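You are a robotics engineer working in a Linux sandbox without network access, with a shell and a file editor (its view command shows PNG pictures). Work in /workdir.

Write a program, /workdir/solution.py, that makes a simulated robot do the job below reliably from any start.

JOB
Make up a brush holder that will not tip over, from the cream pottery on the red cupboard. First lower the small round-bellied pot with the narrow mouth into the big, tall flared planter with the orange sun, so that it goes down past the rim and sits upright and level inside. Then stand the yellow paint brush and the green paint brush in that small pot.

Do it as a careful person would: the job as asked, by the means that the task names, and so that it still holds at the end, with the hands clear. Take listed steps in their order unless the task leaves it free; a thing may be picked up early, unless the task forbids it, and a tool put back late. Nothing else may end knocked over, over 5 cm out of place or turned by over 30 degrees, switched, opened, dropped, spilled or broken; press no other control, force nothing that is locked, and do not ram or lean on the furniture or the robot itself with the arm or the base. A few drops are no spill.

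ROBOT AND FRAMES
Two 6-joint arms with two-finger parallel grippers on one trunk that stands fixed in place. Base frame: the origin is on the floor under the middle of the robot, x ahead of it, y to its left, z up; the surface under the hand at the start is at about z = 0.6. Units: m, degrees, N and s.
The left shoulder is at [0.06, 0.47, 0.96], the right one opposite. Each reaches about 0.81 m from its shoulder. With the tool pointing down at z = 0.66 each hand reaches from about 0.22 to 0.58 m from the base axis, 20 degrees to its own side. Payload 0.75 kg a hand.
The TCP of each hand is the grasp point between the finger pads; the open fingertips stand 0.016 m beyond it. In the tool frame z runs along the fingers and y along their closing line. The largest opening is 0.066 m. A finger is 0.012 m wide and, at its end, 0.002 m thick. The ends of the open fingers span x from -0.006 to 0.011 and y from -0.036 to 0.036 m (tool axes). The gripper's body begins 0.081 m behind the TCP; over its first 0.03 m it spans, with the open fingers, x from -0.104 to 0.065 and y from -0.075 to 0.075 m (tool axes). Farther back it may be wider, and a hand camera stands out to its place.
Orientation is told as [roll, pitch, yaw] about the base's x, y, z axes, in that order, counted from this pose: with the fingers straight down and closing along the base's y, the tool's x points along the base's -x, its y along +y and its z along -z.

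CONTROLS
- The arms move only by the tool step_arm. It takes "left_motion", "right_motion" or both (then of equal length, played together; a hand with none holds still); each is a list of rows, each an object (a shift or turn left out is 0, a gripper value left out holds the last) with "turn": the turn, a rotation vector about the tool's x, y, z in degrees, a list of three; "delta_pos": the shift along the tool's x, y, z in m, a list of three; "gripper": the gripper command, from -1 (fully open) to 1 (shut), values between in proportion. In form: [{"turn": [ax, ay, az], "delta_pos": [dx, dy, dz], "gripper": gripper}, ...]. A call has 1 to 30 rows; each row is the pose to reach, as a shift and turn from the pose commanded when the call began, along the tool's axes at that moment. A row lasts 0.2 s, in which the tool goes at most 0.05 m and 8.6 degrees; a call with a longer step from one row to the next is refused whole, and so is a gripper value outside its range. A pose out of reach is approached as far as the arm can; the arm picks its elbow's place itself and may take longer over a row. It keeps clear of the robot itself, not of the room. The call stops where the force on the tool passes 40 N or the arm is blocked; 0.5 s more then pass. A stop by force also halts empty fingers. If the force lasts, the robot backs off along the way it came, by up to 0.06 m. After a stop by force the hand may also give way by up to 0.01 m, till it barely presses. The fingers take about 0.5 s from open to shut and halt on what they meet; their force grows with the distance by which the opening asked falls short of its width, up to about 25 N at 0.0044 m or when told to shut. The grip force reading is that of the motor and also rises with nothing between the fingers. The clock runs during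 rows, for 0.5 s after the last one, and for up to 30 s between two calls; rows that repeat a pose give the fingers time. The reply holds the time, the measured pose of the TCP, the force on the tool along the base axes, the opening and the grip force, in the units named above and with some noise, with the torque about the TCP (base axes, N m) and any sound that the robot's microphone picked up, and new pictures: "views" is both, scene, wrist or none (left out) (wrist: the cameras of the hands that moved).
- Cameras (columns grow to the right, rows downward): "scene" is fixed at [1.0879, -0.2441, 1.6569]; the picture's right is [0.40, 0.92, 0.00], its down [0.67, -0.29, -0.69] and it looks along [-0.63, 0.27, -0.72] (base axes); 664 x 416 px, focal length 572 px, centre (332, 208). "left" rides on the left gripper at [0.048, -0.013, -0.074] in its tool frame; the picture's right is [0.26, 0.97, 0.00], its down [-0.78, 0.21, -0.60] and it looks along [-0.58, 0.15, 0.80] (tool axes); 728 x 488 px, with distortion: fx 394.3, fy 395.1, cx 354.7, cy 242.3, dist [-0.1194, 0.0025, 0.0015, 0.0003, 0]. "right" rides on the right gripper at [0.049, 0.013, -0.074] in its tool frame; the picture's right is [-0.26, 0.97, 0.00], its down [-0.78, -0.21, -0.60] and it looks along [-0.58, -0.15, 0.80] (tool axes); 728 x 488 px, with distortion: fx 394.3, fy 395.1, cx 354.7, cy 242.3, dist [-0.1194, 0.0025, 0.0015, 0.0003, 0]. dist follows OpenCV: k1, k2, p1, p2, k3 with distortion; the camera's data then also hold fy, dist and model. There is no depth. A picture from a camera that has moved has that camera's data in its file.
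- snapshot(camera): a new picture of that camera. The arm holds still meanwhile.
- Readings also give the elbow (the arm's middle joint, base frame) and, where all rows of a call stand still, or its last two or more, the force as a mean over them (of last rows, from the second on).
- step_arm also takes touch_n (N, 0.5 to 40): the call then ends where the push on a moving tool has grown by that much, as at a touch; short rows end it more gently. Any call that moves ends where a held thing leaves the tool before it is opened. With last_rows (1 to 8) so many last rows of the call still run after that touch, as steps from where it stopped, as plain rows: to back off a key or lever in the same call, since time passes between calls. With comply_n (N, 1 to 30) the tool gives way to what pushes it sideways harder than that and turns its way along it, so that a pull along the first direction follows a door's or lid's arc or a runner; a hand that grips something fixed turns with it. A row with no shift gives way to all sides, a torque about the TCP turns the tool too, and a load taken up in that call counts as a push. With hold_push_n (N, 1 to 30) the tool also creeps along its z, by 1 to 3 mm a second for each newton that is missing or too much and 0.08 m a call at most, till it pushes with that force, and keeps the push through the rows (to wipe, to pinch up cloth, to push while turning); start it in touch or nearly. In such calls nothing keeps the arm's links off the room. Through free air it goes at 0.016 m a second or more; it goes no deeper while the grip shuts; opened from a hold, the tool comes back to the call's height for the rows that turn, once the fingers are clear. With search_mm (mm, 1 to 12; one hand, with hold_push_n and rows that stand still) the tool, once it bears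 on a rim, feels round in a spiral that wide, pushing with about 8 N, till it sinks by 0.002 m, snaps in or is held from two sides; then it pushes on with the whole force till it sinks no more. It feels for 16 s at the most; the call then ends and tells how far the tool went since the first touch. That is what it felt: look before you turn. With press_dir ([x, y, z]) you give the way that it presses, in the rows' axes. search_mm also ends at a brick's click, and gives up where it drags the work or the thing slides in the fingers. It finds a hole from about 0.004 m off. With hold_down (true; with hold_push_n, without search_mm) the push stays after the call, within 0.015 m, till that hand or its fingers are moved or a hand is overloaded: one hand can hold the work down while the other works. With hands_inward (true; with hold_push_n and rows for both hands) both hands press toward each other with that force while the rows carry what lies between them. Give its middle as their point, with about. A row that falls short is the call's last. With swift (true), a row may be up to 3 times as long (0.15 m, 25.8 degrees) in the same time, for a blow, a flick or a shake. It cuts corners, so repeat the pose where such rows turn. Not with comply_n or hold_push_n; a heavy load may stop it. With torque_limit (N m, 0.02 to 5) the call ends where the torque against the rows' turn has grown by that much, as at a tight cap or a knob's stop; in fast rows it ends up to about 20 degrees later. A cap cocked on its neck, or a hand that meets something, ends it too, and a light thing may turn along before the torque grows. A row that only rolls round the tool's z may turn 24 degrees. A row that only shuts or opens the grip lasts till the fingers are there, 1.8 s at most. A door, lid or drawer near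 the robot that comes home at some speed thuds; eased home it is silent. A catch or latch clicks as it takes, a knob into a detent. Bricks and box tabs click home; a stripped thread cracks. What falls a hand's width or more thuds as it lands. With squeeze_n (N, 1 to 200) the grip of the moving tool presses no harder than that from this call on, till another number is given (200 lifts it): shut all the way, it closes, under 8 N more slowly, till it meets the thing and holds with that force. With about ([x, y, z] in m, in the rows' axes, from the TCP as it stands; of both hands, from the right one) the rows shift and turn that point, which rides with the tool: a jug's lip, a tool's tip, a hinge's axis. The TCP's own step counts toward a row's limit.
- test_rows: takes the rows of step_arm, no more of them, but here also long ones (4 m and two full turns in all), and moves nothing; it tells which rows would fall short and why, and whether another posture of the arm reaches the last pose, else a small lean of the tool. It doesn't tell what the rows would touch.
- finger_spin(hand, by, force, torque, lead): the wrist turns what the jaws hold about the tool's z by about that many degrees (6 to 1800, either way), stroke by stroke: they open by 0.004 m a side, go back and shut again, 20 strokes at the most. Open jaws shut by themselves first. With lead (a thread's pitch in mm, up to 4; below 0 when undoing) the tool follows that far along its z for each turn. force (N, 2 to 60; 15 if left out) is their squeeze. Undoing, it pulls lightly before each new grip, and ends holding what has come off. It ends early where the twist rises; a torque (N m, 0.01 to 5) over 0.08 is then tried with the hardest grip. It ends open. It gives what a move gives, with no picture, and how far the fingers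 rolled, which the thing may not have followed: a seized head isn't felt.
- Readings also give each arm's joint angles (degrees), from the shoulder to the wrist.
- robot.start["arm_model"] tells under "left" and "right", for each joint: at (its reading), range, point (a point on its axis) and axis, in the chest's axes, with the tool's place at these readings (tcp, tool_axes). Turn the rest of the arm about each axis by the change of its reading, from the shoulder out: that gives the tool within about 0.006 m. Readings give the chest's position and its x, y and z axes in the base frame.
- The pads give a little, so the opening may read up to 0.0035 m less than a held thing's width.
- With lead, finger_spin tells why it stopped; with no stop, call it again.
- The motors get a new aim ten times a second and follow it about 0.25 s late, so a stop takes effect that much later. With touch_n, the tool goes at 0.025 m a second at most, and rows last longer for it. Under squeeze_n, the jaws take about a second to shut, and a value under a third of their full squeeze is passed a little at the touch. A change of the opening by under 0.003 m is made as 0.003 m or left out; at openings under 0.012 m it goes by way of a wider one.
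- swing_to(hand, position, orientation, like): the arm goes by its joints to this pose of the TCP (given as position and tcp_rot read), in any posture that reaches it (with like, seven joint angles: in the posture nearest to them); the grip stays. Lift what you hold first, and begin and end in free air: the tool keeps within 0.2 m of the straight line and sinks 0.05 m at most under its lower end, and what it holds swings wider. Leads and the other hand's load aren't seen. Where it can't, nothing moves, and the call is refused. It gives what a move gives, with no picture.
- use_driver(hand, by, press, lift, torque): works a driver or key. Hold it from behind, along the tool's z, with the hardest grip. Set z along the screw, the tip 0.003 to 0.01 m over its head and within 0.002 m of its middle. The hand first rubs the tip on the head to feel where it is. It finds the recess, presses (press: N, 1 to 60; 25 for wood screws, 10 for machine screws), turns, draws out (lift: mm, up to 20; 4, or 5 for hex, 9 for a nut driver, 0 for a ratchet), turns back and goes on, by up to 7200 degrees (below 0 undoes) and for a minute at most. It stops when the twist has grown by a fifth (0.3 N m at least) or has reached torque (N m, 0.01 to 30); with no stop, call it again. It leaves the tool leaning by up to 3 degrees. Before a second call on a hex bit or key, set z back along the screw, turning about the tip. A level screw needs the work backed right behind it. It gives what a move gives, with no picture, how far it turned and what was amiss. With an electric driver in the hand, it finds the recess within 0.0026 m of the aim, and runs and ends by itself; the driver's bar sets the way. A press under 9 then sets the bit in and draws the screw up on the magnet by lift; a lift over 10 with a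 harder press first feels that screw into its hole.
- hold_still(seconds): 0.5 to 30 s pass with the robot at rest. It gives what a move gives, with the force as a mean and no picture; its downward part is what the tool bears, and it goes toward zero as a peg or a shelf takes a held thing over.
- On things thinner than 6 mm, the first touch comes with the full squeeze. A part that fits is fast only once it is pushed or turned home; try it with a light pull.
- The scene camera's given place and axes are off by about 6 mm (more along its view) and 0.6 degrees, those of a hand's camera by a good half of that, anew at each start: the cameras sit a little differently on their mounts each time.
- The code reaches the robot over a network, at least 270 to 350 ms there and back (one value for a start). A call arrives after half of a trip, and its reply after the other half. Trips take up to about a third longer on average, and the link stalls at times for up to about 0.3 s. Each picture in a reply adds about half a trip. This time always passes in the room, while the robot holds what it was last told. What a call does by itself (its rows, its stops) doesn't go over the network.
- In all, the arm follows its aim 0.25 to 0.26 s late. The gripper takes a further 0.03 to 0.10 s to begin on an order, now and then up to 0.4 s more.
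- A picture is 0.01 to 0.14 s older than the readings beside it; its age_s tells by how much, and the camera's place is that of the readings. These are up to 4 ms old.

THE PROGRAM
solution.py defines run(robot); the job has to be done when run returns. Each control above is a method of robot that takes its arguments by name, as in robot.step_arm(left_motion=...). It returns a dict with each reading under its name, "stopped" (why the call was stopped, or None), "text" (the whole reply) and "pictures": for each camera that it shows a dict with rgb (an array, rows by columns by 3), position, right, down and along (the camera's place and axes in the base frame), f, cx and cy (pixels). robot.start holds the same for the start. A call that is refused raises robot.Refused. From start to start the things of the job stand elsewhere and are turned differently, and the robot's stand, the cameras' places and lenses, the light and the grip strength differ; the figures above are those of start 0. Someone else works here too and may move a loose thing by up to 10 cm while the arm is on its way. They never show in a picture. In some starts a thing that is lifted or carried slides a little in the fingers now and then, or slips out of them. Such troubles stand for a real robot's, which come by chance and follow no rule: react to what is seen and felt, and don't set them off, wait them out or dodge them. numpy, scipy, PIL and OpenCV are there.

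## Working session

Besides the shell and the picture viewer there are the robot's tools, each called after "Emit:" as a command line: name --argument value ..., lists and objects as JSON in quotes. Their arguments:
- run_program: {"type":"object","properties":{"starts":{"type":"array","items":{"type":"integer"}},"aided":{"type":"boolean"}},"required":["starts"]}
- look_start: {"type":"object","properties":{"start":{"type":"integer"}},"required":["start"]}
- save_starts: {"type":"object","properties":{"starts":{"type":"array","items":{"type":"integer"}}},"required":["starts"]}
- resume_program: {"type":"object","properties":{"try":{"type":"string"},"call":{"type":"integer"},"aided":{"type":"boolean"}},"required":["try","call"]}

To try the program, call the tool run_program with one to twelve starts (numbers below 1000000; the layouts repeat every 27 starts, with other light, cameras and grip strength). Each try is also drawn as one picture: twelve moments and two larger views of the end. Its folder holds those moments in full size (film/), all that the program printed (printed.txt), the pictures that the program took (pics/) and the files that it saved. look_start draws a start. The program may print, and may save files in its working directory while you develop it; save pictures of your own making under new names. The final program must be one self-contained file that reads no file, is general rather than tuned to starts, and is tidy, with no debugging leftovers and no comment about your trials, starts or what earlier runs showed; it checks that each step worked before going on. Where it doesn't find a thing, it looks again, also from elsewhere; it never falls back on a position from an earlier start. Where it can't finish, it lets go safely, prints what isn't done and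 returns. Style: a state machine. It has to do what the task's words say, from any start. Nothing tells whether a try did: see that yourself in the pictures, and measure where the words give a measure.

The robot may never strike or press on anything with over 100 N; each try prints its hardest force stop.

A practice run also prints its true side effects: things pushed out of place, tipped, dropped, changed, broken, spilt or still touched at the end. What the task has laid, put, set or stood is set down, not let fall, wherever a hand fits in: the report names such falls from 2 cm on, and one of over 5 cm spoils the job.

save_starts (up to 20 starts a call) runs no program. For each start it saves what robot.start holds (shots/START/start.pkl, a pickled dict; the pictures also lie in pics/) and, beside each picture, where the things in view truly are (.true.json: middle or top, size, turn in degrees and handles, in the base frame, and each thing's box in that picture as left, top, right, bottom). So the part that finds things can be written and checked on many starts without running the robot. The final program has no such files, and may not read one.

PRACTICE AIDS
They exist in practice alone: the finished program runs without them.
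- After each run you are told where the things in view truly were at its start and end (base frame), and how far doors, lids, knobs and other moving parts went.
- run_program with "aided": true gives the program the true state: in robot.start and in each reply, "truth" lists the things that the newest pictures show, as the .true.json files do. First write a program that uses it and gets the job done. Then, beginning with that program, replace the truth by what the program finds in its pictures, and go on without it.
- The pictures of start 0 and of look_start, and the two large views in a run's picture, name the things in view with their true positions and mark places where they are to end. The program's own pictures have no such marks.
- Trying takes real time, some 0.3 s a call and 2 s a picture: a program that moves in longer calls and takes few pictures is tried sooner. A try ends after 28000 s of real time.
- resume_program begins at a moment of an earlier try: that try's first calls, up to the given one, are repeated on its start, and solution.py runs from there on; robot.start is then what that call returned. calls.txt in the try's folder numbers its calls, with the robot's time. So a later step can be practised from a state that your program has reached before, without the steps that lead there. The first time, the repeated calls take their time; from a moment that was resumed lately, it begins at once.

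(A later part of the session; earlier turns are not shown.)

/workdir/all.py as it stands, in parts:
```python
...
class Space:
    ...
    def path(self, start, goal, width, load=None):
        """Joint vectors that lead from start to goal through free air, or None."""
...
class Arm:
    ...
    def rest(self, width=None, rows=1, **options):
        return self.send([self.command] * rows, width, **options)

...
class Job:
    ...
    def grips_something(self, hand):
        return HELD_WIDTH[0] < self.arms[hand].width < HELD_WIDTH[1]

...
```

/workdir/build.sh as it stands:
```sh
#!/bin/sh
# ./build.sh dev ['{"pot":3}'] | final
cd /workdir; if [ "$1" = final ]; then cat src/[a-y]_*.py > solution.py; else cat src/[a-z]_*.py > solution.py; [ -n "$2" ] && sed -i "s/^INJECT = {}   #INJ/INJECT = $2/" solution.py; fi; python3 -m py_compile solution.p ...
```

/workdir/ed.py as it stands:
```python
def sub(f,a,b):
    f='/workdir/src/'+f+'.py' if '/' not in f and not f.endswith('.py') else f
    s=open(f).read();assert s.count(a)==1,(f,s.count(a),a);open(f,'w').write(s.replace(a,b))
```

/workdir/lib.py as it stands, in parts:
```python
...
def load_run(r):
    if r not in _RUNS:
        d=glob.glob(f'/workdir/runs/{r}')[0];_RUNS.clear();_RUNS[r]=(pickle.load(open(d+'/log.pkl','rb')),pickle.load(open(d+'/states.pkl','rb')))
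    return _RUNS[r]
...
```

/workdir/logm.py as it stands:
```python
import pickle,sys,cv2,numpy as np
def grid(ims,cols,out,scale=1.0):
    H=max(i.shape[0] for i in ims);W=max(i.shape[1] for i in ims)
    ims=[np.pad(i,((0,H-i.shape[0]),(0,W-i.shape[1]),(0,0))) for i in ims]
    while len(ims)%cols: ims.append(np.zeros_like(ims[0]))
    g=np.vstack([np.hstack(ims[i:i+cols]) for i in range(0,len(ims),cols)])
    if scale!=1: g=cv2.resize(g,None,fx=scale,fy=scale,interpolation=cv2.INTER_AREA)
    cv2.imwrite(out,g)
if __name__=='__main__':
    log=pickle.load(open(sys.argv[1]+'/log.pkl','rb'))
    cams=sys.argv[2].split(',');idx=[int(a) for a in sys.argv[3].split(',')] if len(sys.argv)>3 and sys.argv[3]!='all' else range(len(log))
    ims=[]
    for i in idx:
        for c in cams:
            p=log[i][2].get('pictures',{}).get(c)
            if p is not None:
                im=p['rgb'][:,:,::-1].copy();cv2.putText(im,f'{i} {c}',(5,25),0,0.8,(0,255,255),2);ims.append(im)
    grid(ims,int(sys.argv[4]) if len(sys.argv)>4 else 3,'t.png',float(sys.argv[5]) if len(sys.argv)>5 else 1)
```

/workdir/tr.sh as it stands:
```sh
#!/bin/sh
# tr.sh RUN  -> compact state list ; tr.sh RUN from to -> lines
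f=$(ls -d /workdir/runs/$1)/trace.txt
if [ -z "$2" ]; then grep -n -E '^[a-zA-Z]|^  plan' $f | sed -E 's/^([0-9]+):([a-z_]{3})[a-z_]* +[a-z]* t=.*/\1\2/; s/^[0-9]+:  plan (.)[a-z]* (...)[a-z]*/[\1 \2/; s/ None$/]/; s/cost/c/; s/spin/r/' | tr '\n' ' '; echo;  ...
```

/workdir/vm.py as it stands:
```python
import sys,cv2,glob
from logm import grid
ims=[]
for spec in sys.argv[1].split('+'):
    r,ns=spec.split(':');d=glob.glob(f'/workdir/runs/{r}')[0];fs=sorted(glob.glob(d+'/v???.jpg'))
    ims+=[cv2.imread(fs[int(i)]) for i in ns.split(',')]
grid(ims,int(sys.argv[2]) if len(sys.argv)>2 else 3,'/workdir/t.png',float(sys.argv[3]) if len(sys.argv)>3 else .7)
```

```bash
cd /workdir; ./tr.sh 025_start302 25 60 200; echo; ./tr.sh 025_start307 52 67 200; echo; ./tr.sh 025_start310 98 113 200; echo; ./tr.sh 025_start305 110 122 200
```

```text
carry pot t=35 w 65.9 4.8
 c16 r legs3 err [-1.9 -4.6 -5.9] 1.2deg q [46 51 -29 1 45 153] F [-18.1 -19.8 1. ] w4.2 
 v11 s pot*[465,4,715]t7 pla[457,1,600] yel[261,-217,604]t90y-97 gre[497,-311,604]t90y100 pot76/98 pla52/52 yel18/18 gre8/18
 v12 r pot*[466,-1,705]t7 pla[458,2,600] yel[262,-215,604]t90y-97 gre[498,-309,604]t90y100 pot114/188 pla23/29 yel9/12 gre0/18
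carry pot t=49 w 65.9 4.2
 c19 r legs3 err [-50.4 27.6 1.3] 166.3deg q [53 50 -35 -1 65 14] F [-1. -0.7 4.6] w0.0 
SETBACK the right arm stopped in row 30 (right hand): the held thing left the tool; the commanded pose is now the measured one
recover pot t=60 w 65.9 0.0
 v13 s pot@[462,11,605]t6 pla[458,3,600] yel[262,-215,604]t90y-97 gre[498,-309,604]t90y100 pot48/48 pla70/70 yel10/18 gre18/18
 v14 r pot@[458,12,606]t3 pla[459,4,600] yel[262,-213,604]t90y-97 gre[498,-307,604]t90y99 pot48/48 pla47/100
decide pot t=62 w 65.9 33.9
inspect pot t=62 w 65.9 33.9
 c22 r err [0.7 3.2 2.6] 0.3deg q [39 44 -24 36 59 58] F [17.9 14.6 -3.4] w65.9 
 v15 s pot@[458,13,606]t3 pla[459,4,600] yel[262,-213,604]t90y-97 gre[498,-307,604]t90y99 pot48/48 pla70/70 yel18/18 gre18/18
 v16 r pot@[457,12,606]t3 pla[458,4,600] yel[262,-213,604]t90y-97 gre[498,-308,604]t90y99 pot48/48 pla129/140 yel6/6 gre0/8
 c24 r err [0.2 1. 2.6] 0.3deg q [43 31 -26 22 60 121] F [4.3 2.4 -5.5] w65.9 
 v17 s pot@[457,13,606]t3 pla[458,4,600] yel[262,-213,604]t90y-97 gre[498,-308,604]t90y99 pot48/48 pla70/70 yel18/18 gre18/18
 v18 r pot@[457,13,606]t3 pla[458,4,600] yel[262,-213,604]t90y-97 gre[497,-307,604]t90y99 pot48/48 pla101/101 yel18/18 gre18/18
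decide pot t=72 w 65.9 65.9
 plan right yellow s140 p15 spin-10 cost2.4 None
approach yellow t=72 w 65.9 65.9
 c26 r err [6. 1.1 4.4] 0.8deg q [31 37 43 77 19 -122] F [3.7 2.6 4.7] w32.0 
 v19 s pot@[457,13,606]t3 pla[458,4,600] yel[261,-213,604]t90y-97 gre[497,-307,604]t90y99 pot48/48 pla70/70 yel18/18 gre18/18
 v20 r pot@[457,13,606]t3 pla[458,4,600] yel[261,-213,604]t90y-97 gre[497,-307,604]t90y99 pla23/64 yel18/18
 c28 r err [2. 0. 0.7] 0.5deg q [32 38 44 79 18 -123] F [4.2 0.3 4.3] w32.0 
grasp yellow t=83 w 65.9 32.0
 c29 r err [0.3 1. 1.3] 0.4deg q [33 46 41 96 17 -141] F [-3.6 -3.4 10.8] w32.0 
 c30 r err [-0.4 1. 1. ] 0.2deg q [33 49 40 101 18 -146] F [-6.3 -4.8 18.8] w31.4 
 v21 r pot@[457,13,606]t3 pla[458,4,600] yel[261,-213,604]t90y-97 gre[497,-307,604]t90y99 pla0/25 yel18/18
 c32 r err [0.9 0.7 1.5] 0.3deg q [33 49 40 102 18 -147] F [-4.2 -6.1 18.4] w11.5 
SETBACK the right arm stopped in row 1 (right hand): the force on the tool passed its limit at 40 N (the readings are from after the stop); the commanded pose is now the measured one
recover yellow t=92 w 65.9 6.7
 c36 r err [-2. 1.7 -1.5] 0.4deg q [30 37 45 76 19 -123] F [7.5 5.3 -14. ] w17.9 
 v22 s pot@[457,13,606]t3 pla[458,4,600] yel[261,-212,604]t90y-97 gre[497,-307,604]t90y99 pot48/48 pla70/70 yel16/18 gre18/18
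 v23 r pot@[457,13,606]t3 pla[458,4,600] yel[262,-212,604]t90y-97 gre[497,-307,604]t90y99 pla18/57 yel18/18
decide yellow t=96 w 65.9 17.9

decide yellow t=90 w 66.0 66.0
 plan right yellow s122 p5 spin0 cost3.6 [452.9 -70. 604. ]
approach yellow t=90 w 66.0 66.0
 c35 r err [0.6 1. -0.5] 0.3deg q [44 53 -6 -9 44 74] F [-11.3 -11.4 8.2] w32.0 
 v22 s pot@[383,268,605]t3 pla[377,272,600] yel[441,-155,604]t90y156 gre[540,182,604]t90y-179 pot43/48 pla41/46 yel18/18 gre18/18
 v23 r pot@[383,268,605]t3 pla[377,272,600] yel[442,-156,604]t90y156 gre[540,181,604]t90y-179 yel18/18
grasp yellow t=94 w 66.0 32.0
 c37 r err [-0.4 0.7 -0.7] 0.3deg q [44 60 -10 -10 40 75] F [-12.6 -11.9 8.8] w32.0 
 c38 r err [-0.7 -0. -0.1] 0.2deg q [44 62 -10 -10 40 75] F [-12.9 -11.2 11.3] w32.0 
 v24 r pot@[383,268,605]t3 pla[377,272,600] yel[442,-156,604]t90y156 gre[540,181,604]t90y-179 yel18/18
SETBACK the right arm stopped in row 1 (right hand): the force on the tool passed its limit at 40 N (the readings are from after the stop); the commanded pose is now the measured one
recover yellow t=103 w 66.0 6.8
 c43 r err [-1.3 -0.1 -5.1] 0.4deg q [44 53 -6 -8 43 72] F [12.4 12.2 -12.1] w17.9 
 v25 s pot@[383,268,605]t3 pla[377,272,600] yel[442,-156,604]t90y156 gre[540,181,604]t90y-179 pot42/48 pla40/46 yel18/18 gre18/18
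 v26 r pot@[383,268,605]t3 pla[377,272,600] yel[442,-156,604]t90y156 gre[540,181,604]t90y-179 yel18/18
decide yellow t=108 w 66.0 17.9

decide pot t=160 w 66.0 66.0
 plan left yellow s105 p-15f spin0 cost3.2 [272.1 105. 604. ]
approach yellow t=160 w 66.0 66.0
 c59 l err [-0.4 2.3 -1. ] 1.1deg q [-67 56 -11 13 34 -37] F [-5.9 15.8 7.7] w32.0 
 v41 s pot@[309,330,606] pla[308,331,600] yel[278,-11,604]t90y-40 gre[525,227,604]t90y146 pot30/30 pla36/50 yel13/18 gre18/18
 v42 l pot@[309,330,606] pla[308,331,600] yel[279,-12,604]t90y-40 gre[525,227,604]t90y146 yel8/8 gre1/1
grasp yellow t=167 w 32.0 66.0
 c61 l err [-0.6 -1.1 0.4] 0.5deg q [-67 63 -16 14 31 -37] F [-8. 17.1 9. ] w32.0 
 c62 l err [-0.9 -1.2 0.6] 0.4deg q [-67 65 -18 14 31 -38] F [-9.2 20.8 12.8] w32.0 
 v43 l pot@[310,330,606] pla[308,331,600] yel[289,19,604]t90y139 gre[525,227,604]t90y146 yel13/18
SETBACK the yellow brush is not between the fingers
recover yellow t=173 w 32.0 66.0
 c64 l err [-0.7 2.5 -4. ] 0.4deg q [-67 56 -12 12 34 -36] F [5.9 -16.3 -11.4] w32.0 
 v44 s pot@[310,330,606] pla[308,331,600] yel[329,-12,604]t90y-41 gre[525,227,604]t90y146 pot30/30 pla36/50 yel18/18 gre18/18
 v45 l pot@[310,330,606] pla[308,331,600] yel[330,-13,604]t90y-41 gre[525,227,604]t90y146 yel15/15
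decide yellow t=177 w 32.0 66.0

carry pot t=166 w 7.4 34.0
 c70 l legs2 err [-2.2 3.1 -4.7] 0.8deg q [-36 51 -29 -24 58 -154] F [-2.1 2.6 3.3] w7.4 
 v43 s pot*[529,77,726]t4 pla[533,78,600] yel[266,-199,604]t90y94 gre[594,-203,603]t90y-60 pot37/90 pla36/46 yel6/18 gre6/12
 v44 l pot*[529,76,725]t4 pla[534,78,600] yel[267,-199,604]t90y94 gre[594,-203,603]t90y-60 pot40/107 yel18/18
 c72 l err [-0.5 0.8 -1.3] 0.5deg q [-37 53 -36 -19 64 -160] F [-24.5 19.6 -0.7] w7.4 
lower pot t=177 w 7.4 34.0
 c73 l err [1. -1.3 0.5] 0.3deg q [-37 60 -36 -20 58 -157] F [-13.9 11. 3.6] w7.4 
 v45 s pot*[540,62,671]t9 pla[534,78,600] yel[266,-199,604]t90y94 gre[594,-203,603]t90y-60 pot35/87 pla32/50 yel5/18 gre3/18
 v46 l pot*[540,65,672]t8 pla[533,78,600] yel[266,-199,604]t90y94 gre[594,-203,603]t90y-60 pot31/105 pla8/55 yel16/16
SETBACK a straight move is out of the left arm's reach
recover pot t=180 w 7.4 34.0
lift pot t=180 w 7.4 34.0
 c75 l err [-0.8 0.1 -2. ] 0.6deg q [-37 54 -36 -19 64 -160] F [-2.5 1.6 -12.1] w7.4 
```

```bash
cd /workdir; cat src/g_plan.py
```

```text
# ---------------------------------------------------------------- choice of hand, grip and place

POT_OPEN, POT_LOOSE, BRUSH_OPEN = 0.034, 0.018, 0.032
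POT_LEAN = 19 * DEG                # how the pot's wall leans in at the rim
TIP_CORNERS = np.array([[0.0076, 0, 0.0175], [-0.0021, 0, 0.0168]])
RELAY_COST = 2.5
SLIDES = (0.022, 0.036)            # how far the planter may be slid to make room

# `relay` is where the thing is to rest on the top if it cannot go straight to its goal.
Plan = namedtuple("Plan", "hand thing grip spin relay cost push", defaults=[False])


def spun(angle):
    return Pose(np.zeros(3), axis_rot(2, angle))


def backed(poses, distance):
    return poses.shifted(-distance * poses.axis)


def is_pottery(thing):
    return isinstance(thing, Vessel)


def lies_flat(thing):
    return not is_pottery(thing) and thing.inside is None


def lies_tipped(thing):
    return is_pottery(thing) and thing.on_top and is_tipped(thing.pose)


def opening(thing):
    if is_pottery(thing):
        return POT_LOOSE if thing.inside else POT_OPEN
    return BRUSH_OPEN


def grips(thing):
    """Tool poses in the thing's frame with their costs, and whether each will do for the last step."""
    if is_pottery(thing):
        widest = 49 if lies_tipped(thing) else 28
        pitch, side = grid(np.arange(-widest, widest + 1, 7) * DEG, [0, np.pi])
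        lean = POT_LEAN if thing.name == "pot" else -10 * DEG
        R = axis_rot(1, np.pi - lean) @ axis_rot(2, side + np.pi / 2) @ axis_rot(1, pitch)
        depth = 0.003 - 0.007 * ramp(np.abs(pitch), 28 * DEG, 49 * DEG)      # a slanted finger would ride on the rim
        p = np.c_[thing.radii[-1] - WALL / 2 + depth * np.sin(lean), 0 * depth, thing.height - depth]
        return Pose(p, R), (pitch / (25 * DEG)) ** 2, np.abs(pitch) < 30 * DEG
    station, pitch, flip = grid([0.03, 0.055, 0.08, 0.105, 0.122, 0.14], np.arange(-35, 36, 10) * DEG, [0, np.pi])
    R = axis_rot(1, np.pi / 2 + pitch) @ axis_rot(2, flip + np.pi)
    depth = (TIP_CORNERS @ np.swapaxes(R, 1, 2))[..., 0]
    overlap = 2 * Brush.RADIUS if thing.inside else Brush.RADIUS
    along = (depth.max(1) - overlap - 0.003 * R[:, 0, 0]) / R[:, 0, 2]
    held = np.stack([np.full_like(along, 0.003), 0 * along, along], -1)
    poses = Pose(station[:, None] * UP - (R @ held[..., None])[..., 0], R)
    costs = ((station - 0.118) / 0.07) ** 2 + (pitch / (38 * DEG)) ** 4 + 0.2 * (flip > 0)
    return poses, costs, (station > 0.1) & (flip == 0)


def spins(thing, step=10):
    """Turns about the thing's own axis that leave it as it is, and what they cost."""
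    if is_pottery(thing):
        angles = np.arange(0, 360, step) * DEG
        return angles, 0 * angles
    if thing.inside and step <= 10:
        angles = np.arange(-105, 106, 15) * DEG
        return angles, (angles / (70 * DEG)) ** 2
    angles = np.array([0, -10, 10, -19, 19, -27, 27, -34, 34] if step <= 10 else [0, -12, 12]) * DEG
    return angles, (angles / (16 * DEG)) ** 2 + (angles / (28 * DEG)) ** 10


def resting(thing, pose):
    """The pose of a thing at rest, with a brush's spin set to zero."""
    return pose if is_pottery(thing) else pointing(pose.p, pose.axis)


def hover(thing, tools):
    """Where the open hand waits above a grip."""
    return tools.shifted(way_up(tools)) if lies_flat(thing) else backed(tools, 0.055)


def way_up(tools):
    """The shift that takes the hand off the top: straight up or, close to the beam, out from under it."""
    return 0.055 * UP + ramp(tools.p[..., :1], BEAM_FRONT + 0.08, BEAM_FRONT + 0.04) * [0.04, 0, -0.027]


def top_stages(thing, tools):
    touch = (thing, "top")
    return [(tools, opening(thing), None, touch), (hover(thing, tools), opening(thing), None, ()),
            (tools.shifted(0.55 * way_up(tools)), 0.008, None, touch)]


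def goal_vessel(world, thing):
    return world.things["planter" if is_pottery(thing) else "pot"]


def goal_poses(world, thing):
    """Poses in which the thing may be let go at the end, and what they cost."""
    vessel = goal_vessel(world, thing)
    floor = world.where(vessel).p + FLOOR * UP
    if is_pottery(thing):
        angles, costs = spins(thing)
        return Pose(floor, axis_rot(2, angles)), costs
    toward, lean, aside, spin = grid(np.arange(0, 360, 15) * DEG, np.array([12, 22, 30]) * DEG, [0, -0.012, 0.012],
                                     np.arange(-120, 121, 30) * DEG)
    ahead = np.sqrt((vessel.mouth - 0.011) ** 2 - aside ** 2) - (vessel.height - FLOOR) * np.tan(lean)
    foot = ahead[:, None] * heading(toward) + aside[:, None] * heading(toward + np.pi / 2) + 0.004 * UP
    poses = Pose(floor + foot, axis_rot(2, toward) @ axis_rot(1, lean) @ axis_rot(2, spin + np.pi))
    costs = 0.3 * ((lean - 19 * DEG) / (12 * DEG)) ** 2 + 0.15 * (aside != 0)
    if any(isinstance(t, Brush) and t.inside for t in world.things.values()):
        return poses, costs
    keep = aside == 0              # the first brush had better lean away from where the hands come from
    return poses[keep], (costs + 1.5 * ramp(np.abs(spin), 90 * DEG, 20 * DEG))[keep]


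def goal_rise(world, thing, poses):
    """The shift from goal poses to where the thing waits over the vessel's middle, clear of the planter."""
    return (world.where(goal_vessel(world, thing)).p - poses.p) * [1, 1, 0] + 0.125 * UP


def goal_costs(space, thing, poses, grip):
    """Cost of each goal pose with each grip, as grips by poses. Plans keep a margin that a held thing may use up."""
    spare = 0.003 * (thing.hand is not None)
    tools, rise = poses[None] @ grip[:, None], goal_rise(space.world, thing, poses)
    if is_pottery(thing):
        return space.cost([(tools, POT_LOOSE, None, ()), (tools.shifted(rise), 0.006, None, ()),
                           (backed(tools, 0.03), POT_LOOSE, None, ())], least=-0.001 - spare)
    costs = space.cost([(tools, BRUSH_OPEN, None, ()), (tools.shifted(rise), 0.008, None, ()),
                        (tools.shifted(0.2 * rise), 0.008, None, ()), (tools.shifted(0.45 * rise), 0.008, None, ()),
                        (backed(tools, 0.06), BRUSH_OPEN, None, ())], least=0.002 - spare)
    shaft = np.concatenate([poses.shifted(k * rise).apply(thing.spheres()[0]) for k in np.arange(0, 0.9, 0.06)], 1)
    for other, into in space.things:
        if not is_pottery(other):
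            costs += 2 * ramp(other.gap(shaft @ into.R.T + into.p).min(1) - Brush.RADIUS, 0.008, -0.004)
    return costs


def footprint(thing, poses):
    if is_pottery(thing):
        return poses.apply(np.vstack([thing.rings[5, ::4], [0, 0, 0]]))
    return poses.apply(np.array([(0, y, s) for s in np.arange(0, 0.181, 0.02) for y in (-0.012, 0.012)]))


def room_on_top(world, thing, poses):
    """How far the thing, standing in each of these poses, is from the top's edges and the other things."""
    points = footprint(thing, poses)
    room = world.inset(points).min(1)
    for other in world.things.values():
        if other.known and other.on_top and other is not thing:
            if is_pottery(other):
                gap = length((points - world.middle(other))[..., :2]) - other.radius
            else:
                gap = other.gap(world.where(other).inv().apply(points * [1, 1, 0] + TOP * UP))
            room = np.minimum(room, gap.min(1))
    return room


def free_spots(world, thing):
    """Poses on the bare top in which the thing can be set down for another grip, and what they cost."""
    spots, here = top_points(0.025).reshape(-1, 3), world.middle(thing)
    spots = spots[(world.inset(spots) > 0.03) & (length((spots - here)[:, :2]) < 0.45)]
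    if is_pottery(thing):
        poses, margin = Pose(spots, np.eye(3)), 0.012
    else:
        i, angle = grid(np.arange(len(spots)), np.arange(0, 360, 30) * DEG)
        poses, margin = lying(spots[i], angle), 0.008
    points, room = footprint(thing, poses), room_on_top(world, thing, poses)
    covered_by_it = (length((points - here)[..., :2]) < 0.06) & thing.on_top
    keep = (room > margin) & (world.is_bare(points) | covered_by_it).all(1)
    return poses[keep], ramp(room[keep], margin + 0.025, margin)


def top_costs(space, thing, poses, grip, step=10):
    """Cost of each grip with each spin for a thing that rests in these poses, as poses by grips by spins."""
    angles, costs = spins(thing, step)
    tools = poses[:, None, None] @ spun(angles)[None, None] @ grip[None, :, None]
    return space.cost(top_stages(thing, tools), -0.001 if thing.inside else 0.002) + costs


def pick_costs(world, thing, hand, avoid=()):
    """Cost of taking the thing where it is, as grips by spins. `avoid` lists (hand, tool pose) that failed."""
    grip, grip_costs, _ = grips(thing)
    here = resting(thing, world.where(thing))
    costs = top_costs(Space(world, hand, other_arm=False), thing, here[None], grip)[0] + grip_costs[:, None]
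    tools = here @ spun(spins(thing)[0])[None] @ grip[:, None]
    for tried in (pose for tried_hand, pose in avoid if tried_hand == hand):
        costs += 2 * ramp(length(tools.p - tried.p) / 0.04 + length(tools.R - tried.R).sum(-1) / 1.5, 1, 0)
    return costs


def finish_costs(world, thing, hand):
    """Cost of bringing the thing to its goal with each grip."""
    grip, _, final = grips(thing)
    goals, extra = goal_poses(world, thing)
    costs = np.full(len(final), np.inf)
    costs[final] = (goal_costs(Space(world, hand, thing, other_arm=False), thing, goals, grip[final]) + extra).min(1)
    return costs


def choose_plan(world, thing, avoid=(), misfits=()):
    """The cheapest way to get a thing to its goal, if need be by setting it down on the way.

    `misfits` lists the pushes that were made and the plans whose grip turned out not to suit the goal.
    """
    (grip, grip_costs, _), angles = grips(thing), spins(thing)[0]
    picks = {hand: pick_costs(world, thing, hand, avoid) for hand in HANDS}
    finish = {hand: finish_costs(world, thing, hand) for hand in HANDS}
    for plan in misfits:
        finish[plan.hand] += 2 * (length(grip.R - plan.grip.R).sum(-1) < 0.01)
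    plans = []
    for hand in HANDS:
        total = picks[hand] + finish[hand][:, None]
        g, s = np.unravel_index(total.argmin(), total.shape)
        plans.append(Plan(hand, thing, grip[g], angles[s], None, total[g, s]))
    if min(plan.cost for plan in plans) > RELAY_COST + 1:
        spots, spot_costs = free_spots(world, thing)
        spaces = {hand: Space(world, hand, without=thing, other_arm=False) for hand in HANDS}
        onward = np.full(len(spot_costs), np.inf)
        for hand in HANDS:
            good = cheapest(finish[hand] + grip_costs, 6)
            costs = top_costs(spaces[hand], thing, spots, grip[good], 20).min(2) + (finish[hand] + grip_costs)[good]
            onward = np.minimum(onward, costs.min(1, initial=np.inf))
        near = cheapest(onward + spot_costs, 400)
        for hand in HANDS:
            good = cheapest(picks[hand].min(1), 24)
            total = top_costs(spaces[hand], thing, spots[near], grip[good], 20).min(2) + picks[hand].min(1)[good] \
                + (onward + spot_costs)[near, None] + RELAY_COST
            if total.size:
                i, g = np.unravel_index(total.argmin(), total.shape)
                plans.append(Plan(hand, thing, grip[good[g]], angles[picks[hand][good[g]].argmin()],
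                                  spots[near[i]], total[i, g]))
    if lies_tipped(thing):
        plans.append(choose_push(world, 3 * sum(plan.push for plan in misfits)))
    return best_plan(plans)


def hardship(world, things):
    """How hard it is to pick up the things and to bring the first to its goal, with the best hand for each."""
    costs = [min(pick_costs(world, thing, hand).min() for hand in HANDS) for thing in things]
    costs.append(min((finish_costs(world, things[0], hand) + grips(things[0])[1]).min() for hand in HANDS))
    return np.minimum(costs, 15).sum()


def choose_slide(world, things, moved):
    """A plan that slides the planter a little, if that makes it much easier to deal with the things."""
    planter = world.things["planter"]
    (grip, grip_costs, _), angles, here = grips(planter), spins(planter)[0], world.where(planter)
    ways, distances = grid(np.arange(0, 360, 30) * DEG, SLIDES)
    shifts = distances[:, None] * heading(ways)
    spots = here.shifted(shifts)
    leading = spots.p[:, None] + planter.radii[0] * heading(ways[:, None] + np.linspace(-1, 1, 9))
    extra = 40 * distances + 3 * (1 - world.is_bare(leading).mean(1))
    extra[(room_on_top(world, planter, spots) < 0) | (length(shifts + moved) > SLIDES[-1] + 0.002)] = np.inf
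    offsets = angles - ways[:, None]
    extra = (extra[:, None] + 8 * np.sin(offsets) ** 2 + (np.cos(offsets) < 0))[:, None] + grip_costs[:, None]
    load = [planter] + world.contents(planter)
    best = Plan(None, planter, None, None, None, hardship(world, things) - 1)
    starts = {hand: top_costs(Space(world, hand, other_arm=False), planter, here[None], grip)[0] for hand in HANDS}
    for i in np.flatnonzero(np.isfinite(extra).any((1, 2))):
        poses = [t.pose for t in load]
        for thing in load:
            thing.pose = thing.pose.shifted(shifts[i])
        after = hardship(world, things)
        for hand in HANDS:
            there = top_costs(Space(world, hand, other_arm=False), planter, spots[i][None], grip)[0]
            costs = after + extra[i] + (starts[hand] + there) / 2
            g, s = np.unravel_index(costs.argmin(), costs.shape)
            if costs[g, s] < best.cost:
                best = Plan(hand, planter, grip[g], angles[s], spots[i], costs[g, s])
        for thing, pose in zip(load, poses):
            thing.pose = pose
    return best if best.hand else None


def righting_stroke(pose):
    """For a pot on its side: the way of a push on the top of its rim, and where the pot then stands.

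    The fingers rise faster than the rim, so that their friction lifts it instead of holding it down.
    """
    ahead = heading(bearing(pose.axis))
    pivot = pose.apply(np.array([[0.03, 0, 0]]))[0] * [1, 1, 0] + TOP * UP
    angles = np.array([tilt(pose), 52 * DEG, 26 * DEG]) - 39 * DEG
    rim = 0.103 * np.c_[np.sin(angles), np.cos(angles)]
    way = pivot + (rim + [[0.026, -0.009], [0.008, 0.003], [0.006, 0.004]]) @ [ahead, UP]
    return way, Pose(pivot - 0.03 * ahead, np.eye(3))


def choose_push(world, handicap):
    """A plan that tips the fallen pot back onto its base with the fingertips, or None."""
    pot, pose = world.things["pot"], world.where(world.things["pot"])
    way, upright = righting_stroke(pose)
    room = room_on_top(world, pot, upright[None])[0]
    if world.inset(upright.p) < 0.035 or room < -0.028:
        return None
    pitch, roll, flip = grid(np.arange(-27, 37, 9) * DEG, np.arange(-24, 25, 8) * DEG, [0, np.pi])
    R = axis_rot(2, bearing(pose.axis)) @ axis_rot(1, np.pi + pitch) @ axis_rot(0, roll) @ axis_rot(2, flip)
    tools, plans = Pose(way[0], R), []
    extra = ((pitch - 9 * DEG) / (24 * DEG)) ** 2 + (roll / (16 * DEG)) ** 2 + handicap
    extra += 10 * ramp(room, -0.008, -0.028) + 6 * (1 - world.is_bare(footprint(pot, upright)).mean())
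    for hand in HANDS:
        costs = extra + Space(world, hand, other_arm=False).cost(top_stages(pot, tools))
        costs += Space(world, hand, pot, other_arm=False).cost([(Pose(p, R), POT_OPEN, None, ()) for p in way])
        plans += [Plan(hand, pot, pose.inv() @ tools[i], 0, upright, costs[i], True) for i in cheapest(costs, 1)]
    return best_plan(plans)


def best_plan(plans):
    return min((plan for plan in plans if plan and np.isfinite(plan.cost)), key=lambda plan: plan.cost, default=None)


def cheapest(costs, count):
    order = np.argsort(costs)[:count]
    return order[np.isfinite(costs[order])]


def choose_view(world, hand, targets, steep=False, avoid=()):
    """A posture from which the hand's camera sees the target points, not from the places in `avoid`, or None."""
    random, count = world.random, 4000
    space, centre = Space(world, hand), targets.mean(0)
    size = length(targets - centre).max()
    slant = np.sqrt(random.uniform(0, 1, count)) * (30 if steep else 50) * DEG
    R = axis_rot(2, random.uniform(-np.pi, np.pi, count)) @ axis_rot(1, np.pi - slant) \
        @ axis_rot(2, random.uniform(-np.pi, np.pi, count))
    distance = random.uniform(0.16, 0.34, count) + size
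    cameras = Pose(centre - distance[:, None] * R[..., 2], R @ axis_rot(0, -10 * DEG))
    q = inverse(hand, cameras @ world.mounts[hand].inv())
    keep = np.flatnonzero(space.slack(q).min(1) > 4 * DEG)[:500]
    keep = keep[space.clearance(q[keep], FULL_OPEN) > 0.04]
    costs = slant[keep] / 0.5 + distance[keep] / 0.25 + length((q[keep] - world.joints(hand)) * REACH) / 0.35
    for eye in avoid:
        costs += 3 * ramp(length(cameras.p[keep] - eye), 0.12, 0.03)
    best = [(cost + 4 * world.hidden(targets, cameras.p[i]).mean(), i)
            for cost, i in sorted(zip(costs, keep))[:40]]
    return q[min(best)[1]] if best else None


def choose_park(world, hand, eye):
    """A posture over the beam that leaves the top to the other arm and to the scene camera at `eye`."""
    side, space = 1 if hand == "left" else -1, Space(world, hand)
    waist, shoulder, elbow = grid(np.arange(-90, 91, 15) * DEG, np.array([-60, -45, -30]) * DEG,
                                  np.array([25, 40, 55]) * DEG)
    q = np.stack([waist, shoulder, elbow, 0 * waist, np.minimum(80 * DEG - shoulder - elbow, 100 * DEG), 0 * waist], -1)
    points, radii = arm_spheres(hand, q, FULL_OPEN)
    costs = length((q - world.joints(hand)) * REACH) - 4 * np.minimum((side * points[..., 1]).min(1), 0.3)
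    for thing in world.things.values():
        if thing.known:
            ray = unit(world.where(thing).p - eye)
            miss = length(np.cross(points - eye, ray)) - radii
            costs += (0.3 if thing.name in ("bowl", "cup") else 1) * ramp(miss.min(1), 0.06, 0)
    costs[space.clearance(q, FULL_OPEN) < 0.04] = np.inf
    return [q[i] for i in cheapest(costs, 4)]
```

```bash
cd /workdir; grep -c "passed its limit" runs/0{11,14,15,16,24,25}_*/trace.txt | grep -v ':0'; cat > /tmp/a.py <<'E'
import sys; sys.path.insert(0,'/workdir')
from lib import *
for r,c in (('025_start302',33),('025_start307',40)):
    L,S=load_run(r)
    for i in range(c-3,c+3):
        n,k,o=L[i];print(i,n,[ (np.round(1e3*np.array(x['delta_pos']),1).tolist(),x.get('gripper')) for x in k.get('right_motion',[])][-2:],o['right_position'],o['right_contact_force'],o['right_grip_width'],o['right_grip_force'])
    print(L[c][2]['text'][:700])
E
python3 /tmp/a.py; python3 vm.py 025_start302:21+025_start307:24+025_start310:42,43 2 .8
```

```text
runs/016_start40/trace.txt:8
runs/025_start302/trace.txt:1
runs/025_start307/trace.txt:1
30 step_arm [([4.3, -1.6, 13.3], None), ([4.3, -1.6, 13.3], None)] [0.2689, -0.2636, 0.6222] [-6.3, -4.8, 18.8] 0.0314 0.2
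31 step_arm [([0.0, 0.0, 0.0], None)] [0.269, -0.2636, 0.6222] [-5.8, -5.5, 19.6] 0.031 0.0
32 step_arm [([0.7, 0.3, 2.1], None), ([0.7, 0.3, 2.1], None)] [0.2696, -0.264, 0.6206] [-4.2, -6.1, 18.4] 0.0115 0.0
33 step_arm [([0.0, 0.0, 0.0], 1.0), ([0.0, 0.0, 0.0], None)] [0.27, -0.2638, 0.6207] [-1.5, -1.4, 1.6] 0.0067 32.9
34 swing_to [] [0.2711, -0.2636, 0.6208] [2.8, 1.2, 2.5] 0.0067 32.8
35 step_arm [([0.0, 0.0, 0.0], 0.4545454545454546), ([0.0, 0.0, 0.0], None)] [0.2692, -0.263, 0.621] [-2.7, 0.5, 6.6] 0.0173 0.0
clock: 90.9
left_position: [0.2633, 0.3643, 1.0734]
left_tcp_rot: [1.0, -8.8, -29.0]
left_contact_force: [-0.3, 0.3, 0.0]
left_mean force: [-1.0, 0.68, -0.22]
left_moment: [-0.05, -0.05, 0.01]
left_grip_width: 0.0659
left_grip_force: 0.0
left_joint angles: [28.3, -30.4, 0.0, 116.2, -0.9, 85.5, -0.8]
left_elbow: [-0.0281, 0.5179, 1.249]
right_position: [0.27, -0.2638, 0.6207]
right_tcp_rot: [9.2, -15.4, 76.6]
right_contact_force: [-1.5, -1.4, 1.6]
right_mean force: [-3.99, -6.7, 20.58]
right_moment: [0.13, -0.06, -0.14]
right_grip_width: 0.0067
right_grip_force: 32.9
right_joint angles: [32.8, 49.2, 0.0, 129.6, 101.4, 17.6, -146.3]
right_elbow: [0.2842, -0.326, 1.1109]
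right joints allow a tu
37 step_arm [([1.7, -0.8, 46.3], None), ([1.7, -0.8, 46.3], None)] [0.4186, -0.1517, 0.6288] [-12.6, -11.9, 8.8] 0.032 0.0
38 step_arm [([1.5, 0.6, 12.1], None), ([1.5, 0.6, 12.1], None)] [0.4183, -0.1524, 0.6164] [-12.9, -11.2, 11.3] 0.032 0.0
39 step_arm [([0.0, 0.0, 0.0], None)] [0.4185, -0.1522, 0.6162] [-12.6, -10.5, 10.5] 0.0318 0.1
40 step_arm [([0.0, 0.0, 0.0], 1.0), ([0.0, 0.0, 0.0], None)] [0.4195, -0.1524, 0.6164] [2.4, 3.5, -2.5] 0.0068 32.9
41 swing_to [] [0.4194, -0.153, 0.6167] [0.8, 1.2, 7.7] 0.0068 32.9
42 step_arm [([0.0, 0.0, 0.0], 0.4545454545454546), ([0.0, 0.0, 0.0], None)] [0.4194, -0.1525, 0.6167] [-2.5, -1.4, 5.9] 0.0177 0.0
clock: 101.7
left_position: [0.2653, 0.3515, 1.0839]
left_tcp_rot: [-0.1, -11.9, -28.5]
left_contact_force: [-0.7, 1.9, -2.3]
left_mean force: [3.68, -1.86, 2.37]
left_moment: [-0.22, -0.1, -0.03]
left_grip_width: 0.066
left_grip_force: 0.0
left_joint angles: [30.2, -30.8, 0.0, 114.8, -0.3, 84.1, 1.7]
left_elbow: [-0.029, 0.5221, 1.248]
right_position: [0.4195, -0.1524, 0.6164]
right_tcp_rot: [-2.6, -5.3, -22.6]
right_contact_force: [2.4, 3.5, -2.5]
right_mean force: [-8.5, -8.23, 11.26]
right_moment: [0.29, -0.22, 0.0]
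right_grip_width: 0.0068
right_grip_force: 32.9
right_joint angles: [43.9, 61.8, 0.0, 79.5, -9.3, 39.3, 73.8]
right_elbow: [0.271, -0.2669, 1.0491]
right joints allow a turn 
```

View /workdir/t.png

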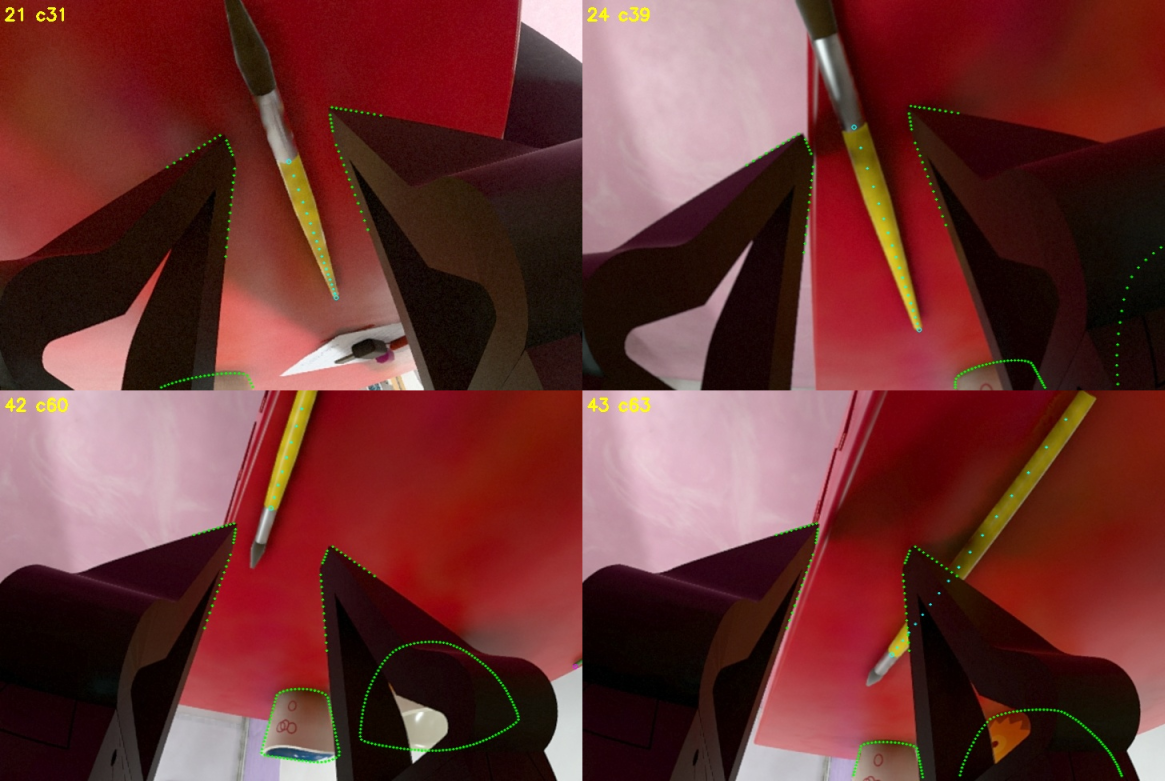

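```bash
cd /workdir; cat > /tmp/e.py <<'E'
import sys; sys.path.insert(0,'/workdir')
from ed import sub
sub('i_job','''        arm.rest(0, rows=2)
        if not self.grips_something(hand):''','''        with suppress(Setback):        # the jolt of shutting may stop the call; the opening tells how it went
            arm.rest(0, rows=2)
        if not self.grips_something(hand):''')
E
python3 /tmp/e.py; ./build.sh dev
```

```text
2513 solution.py
```

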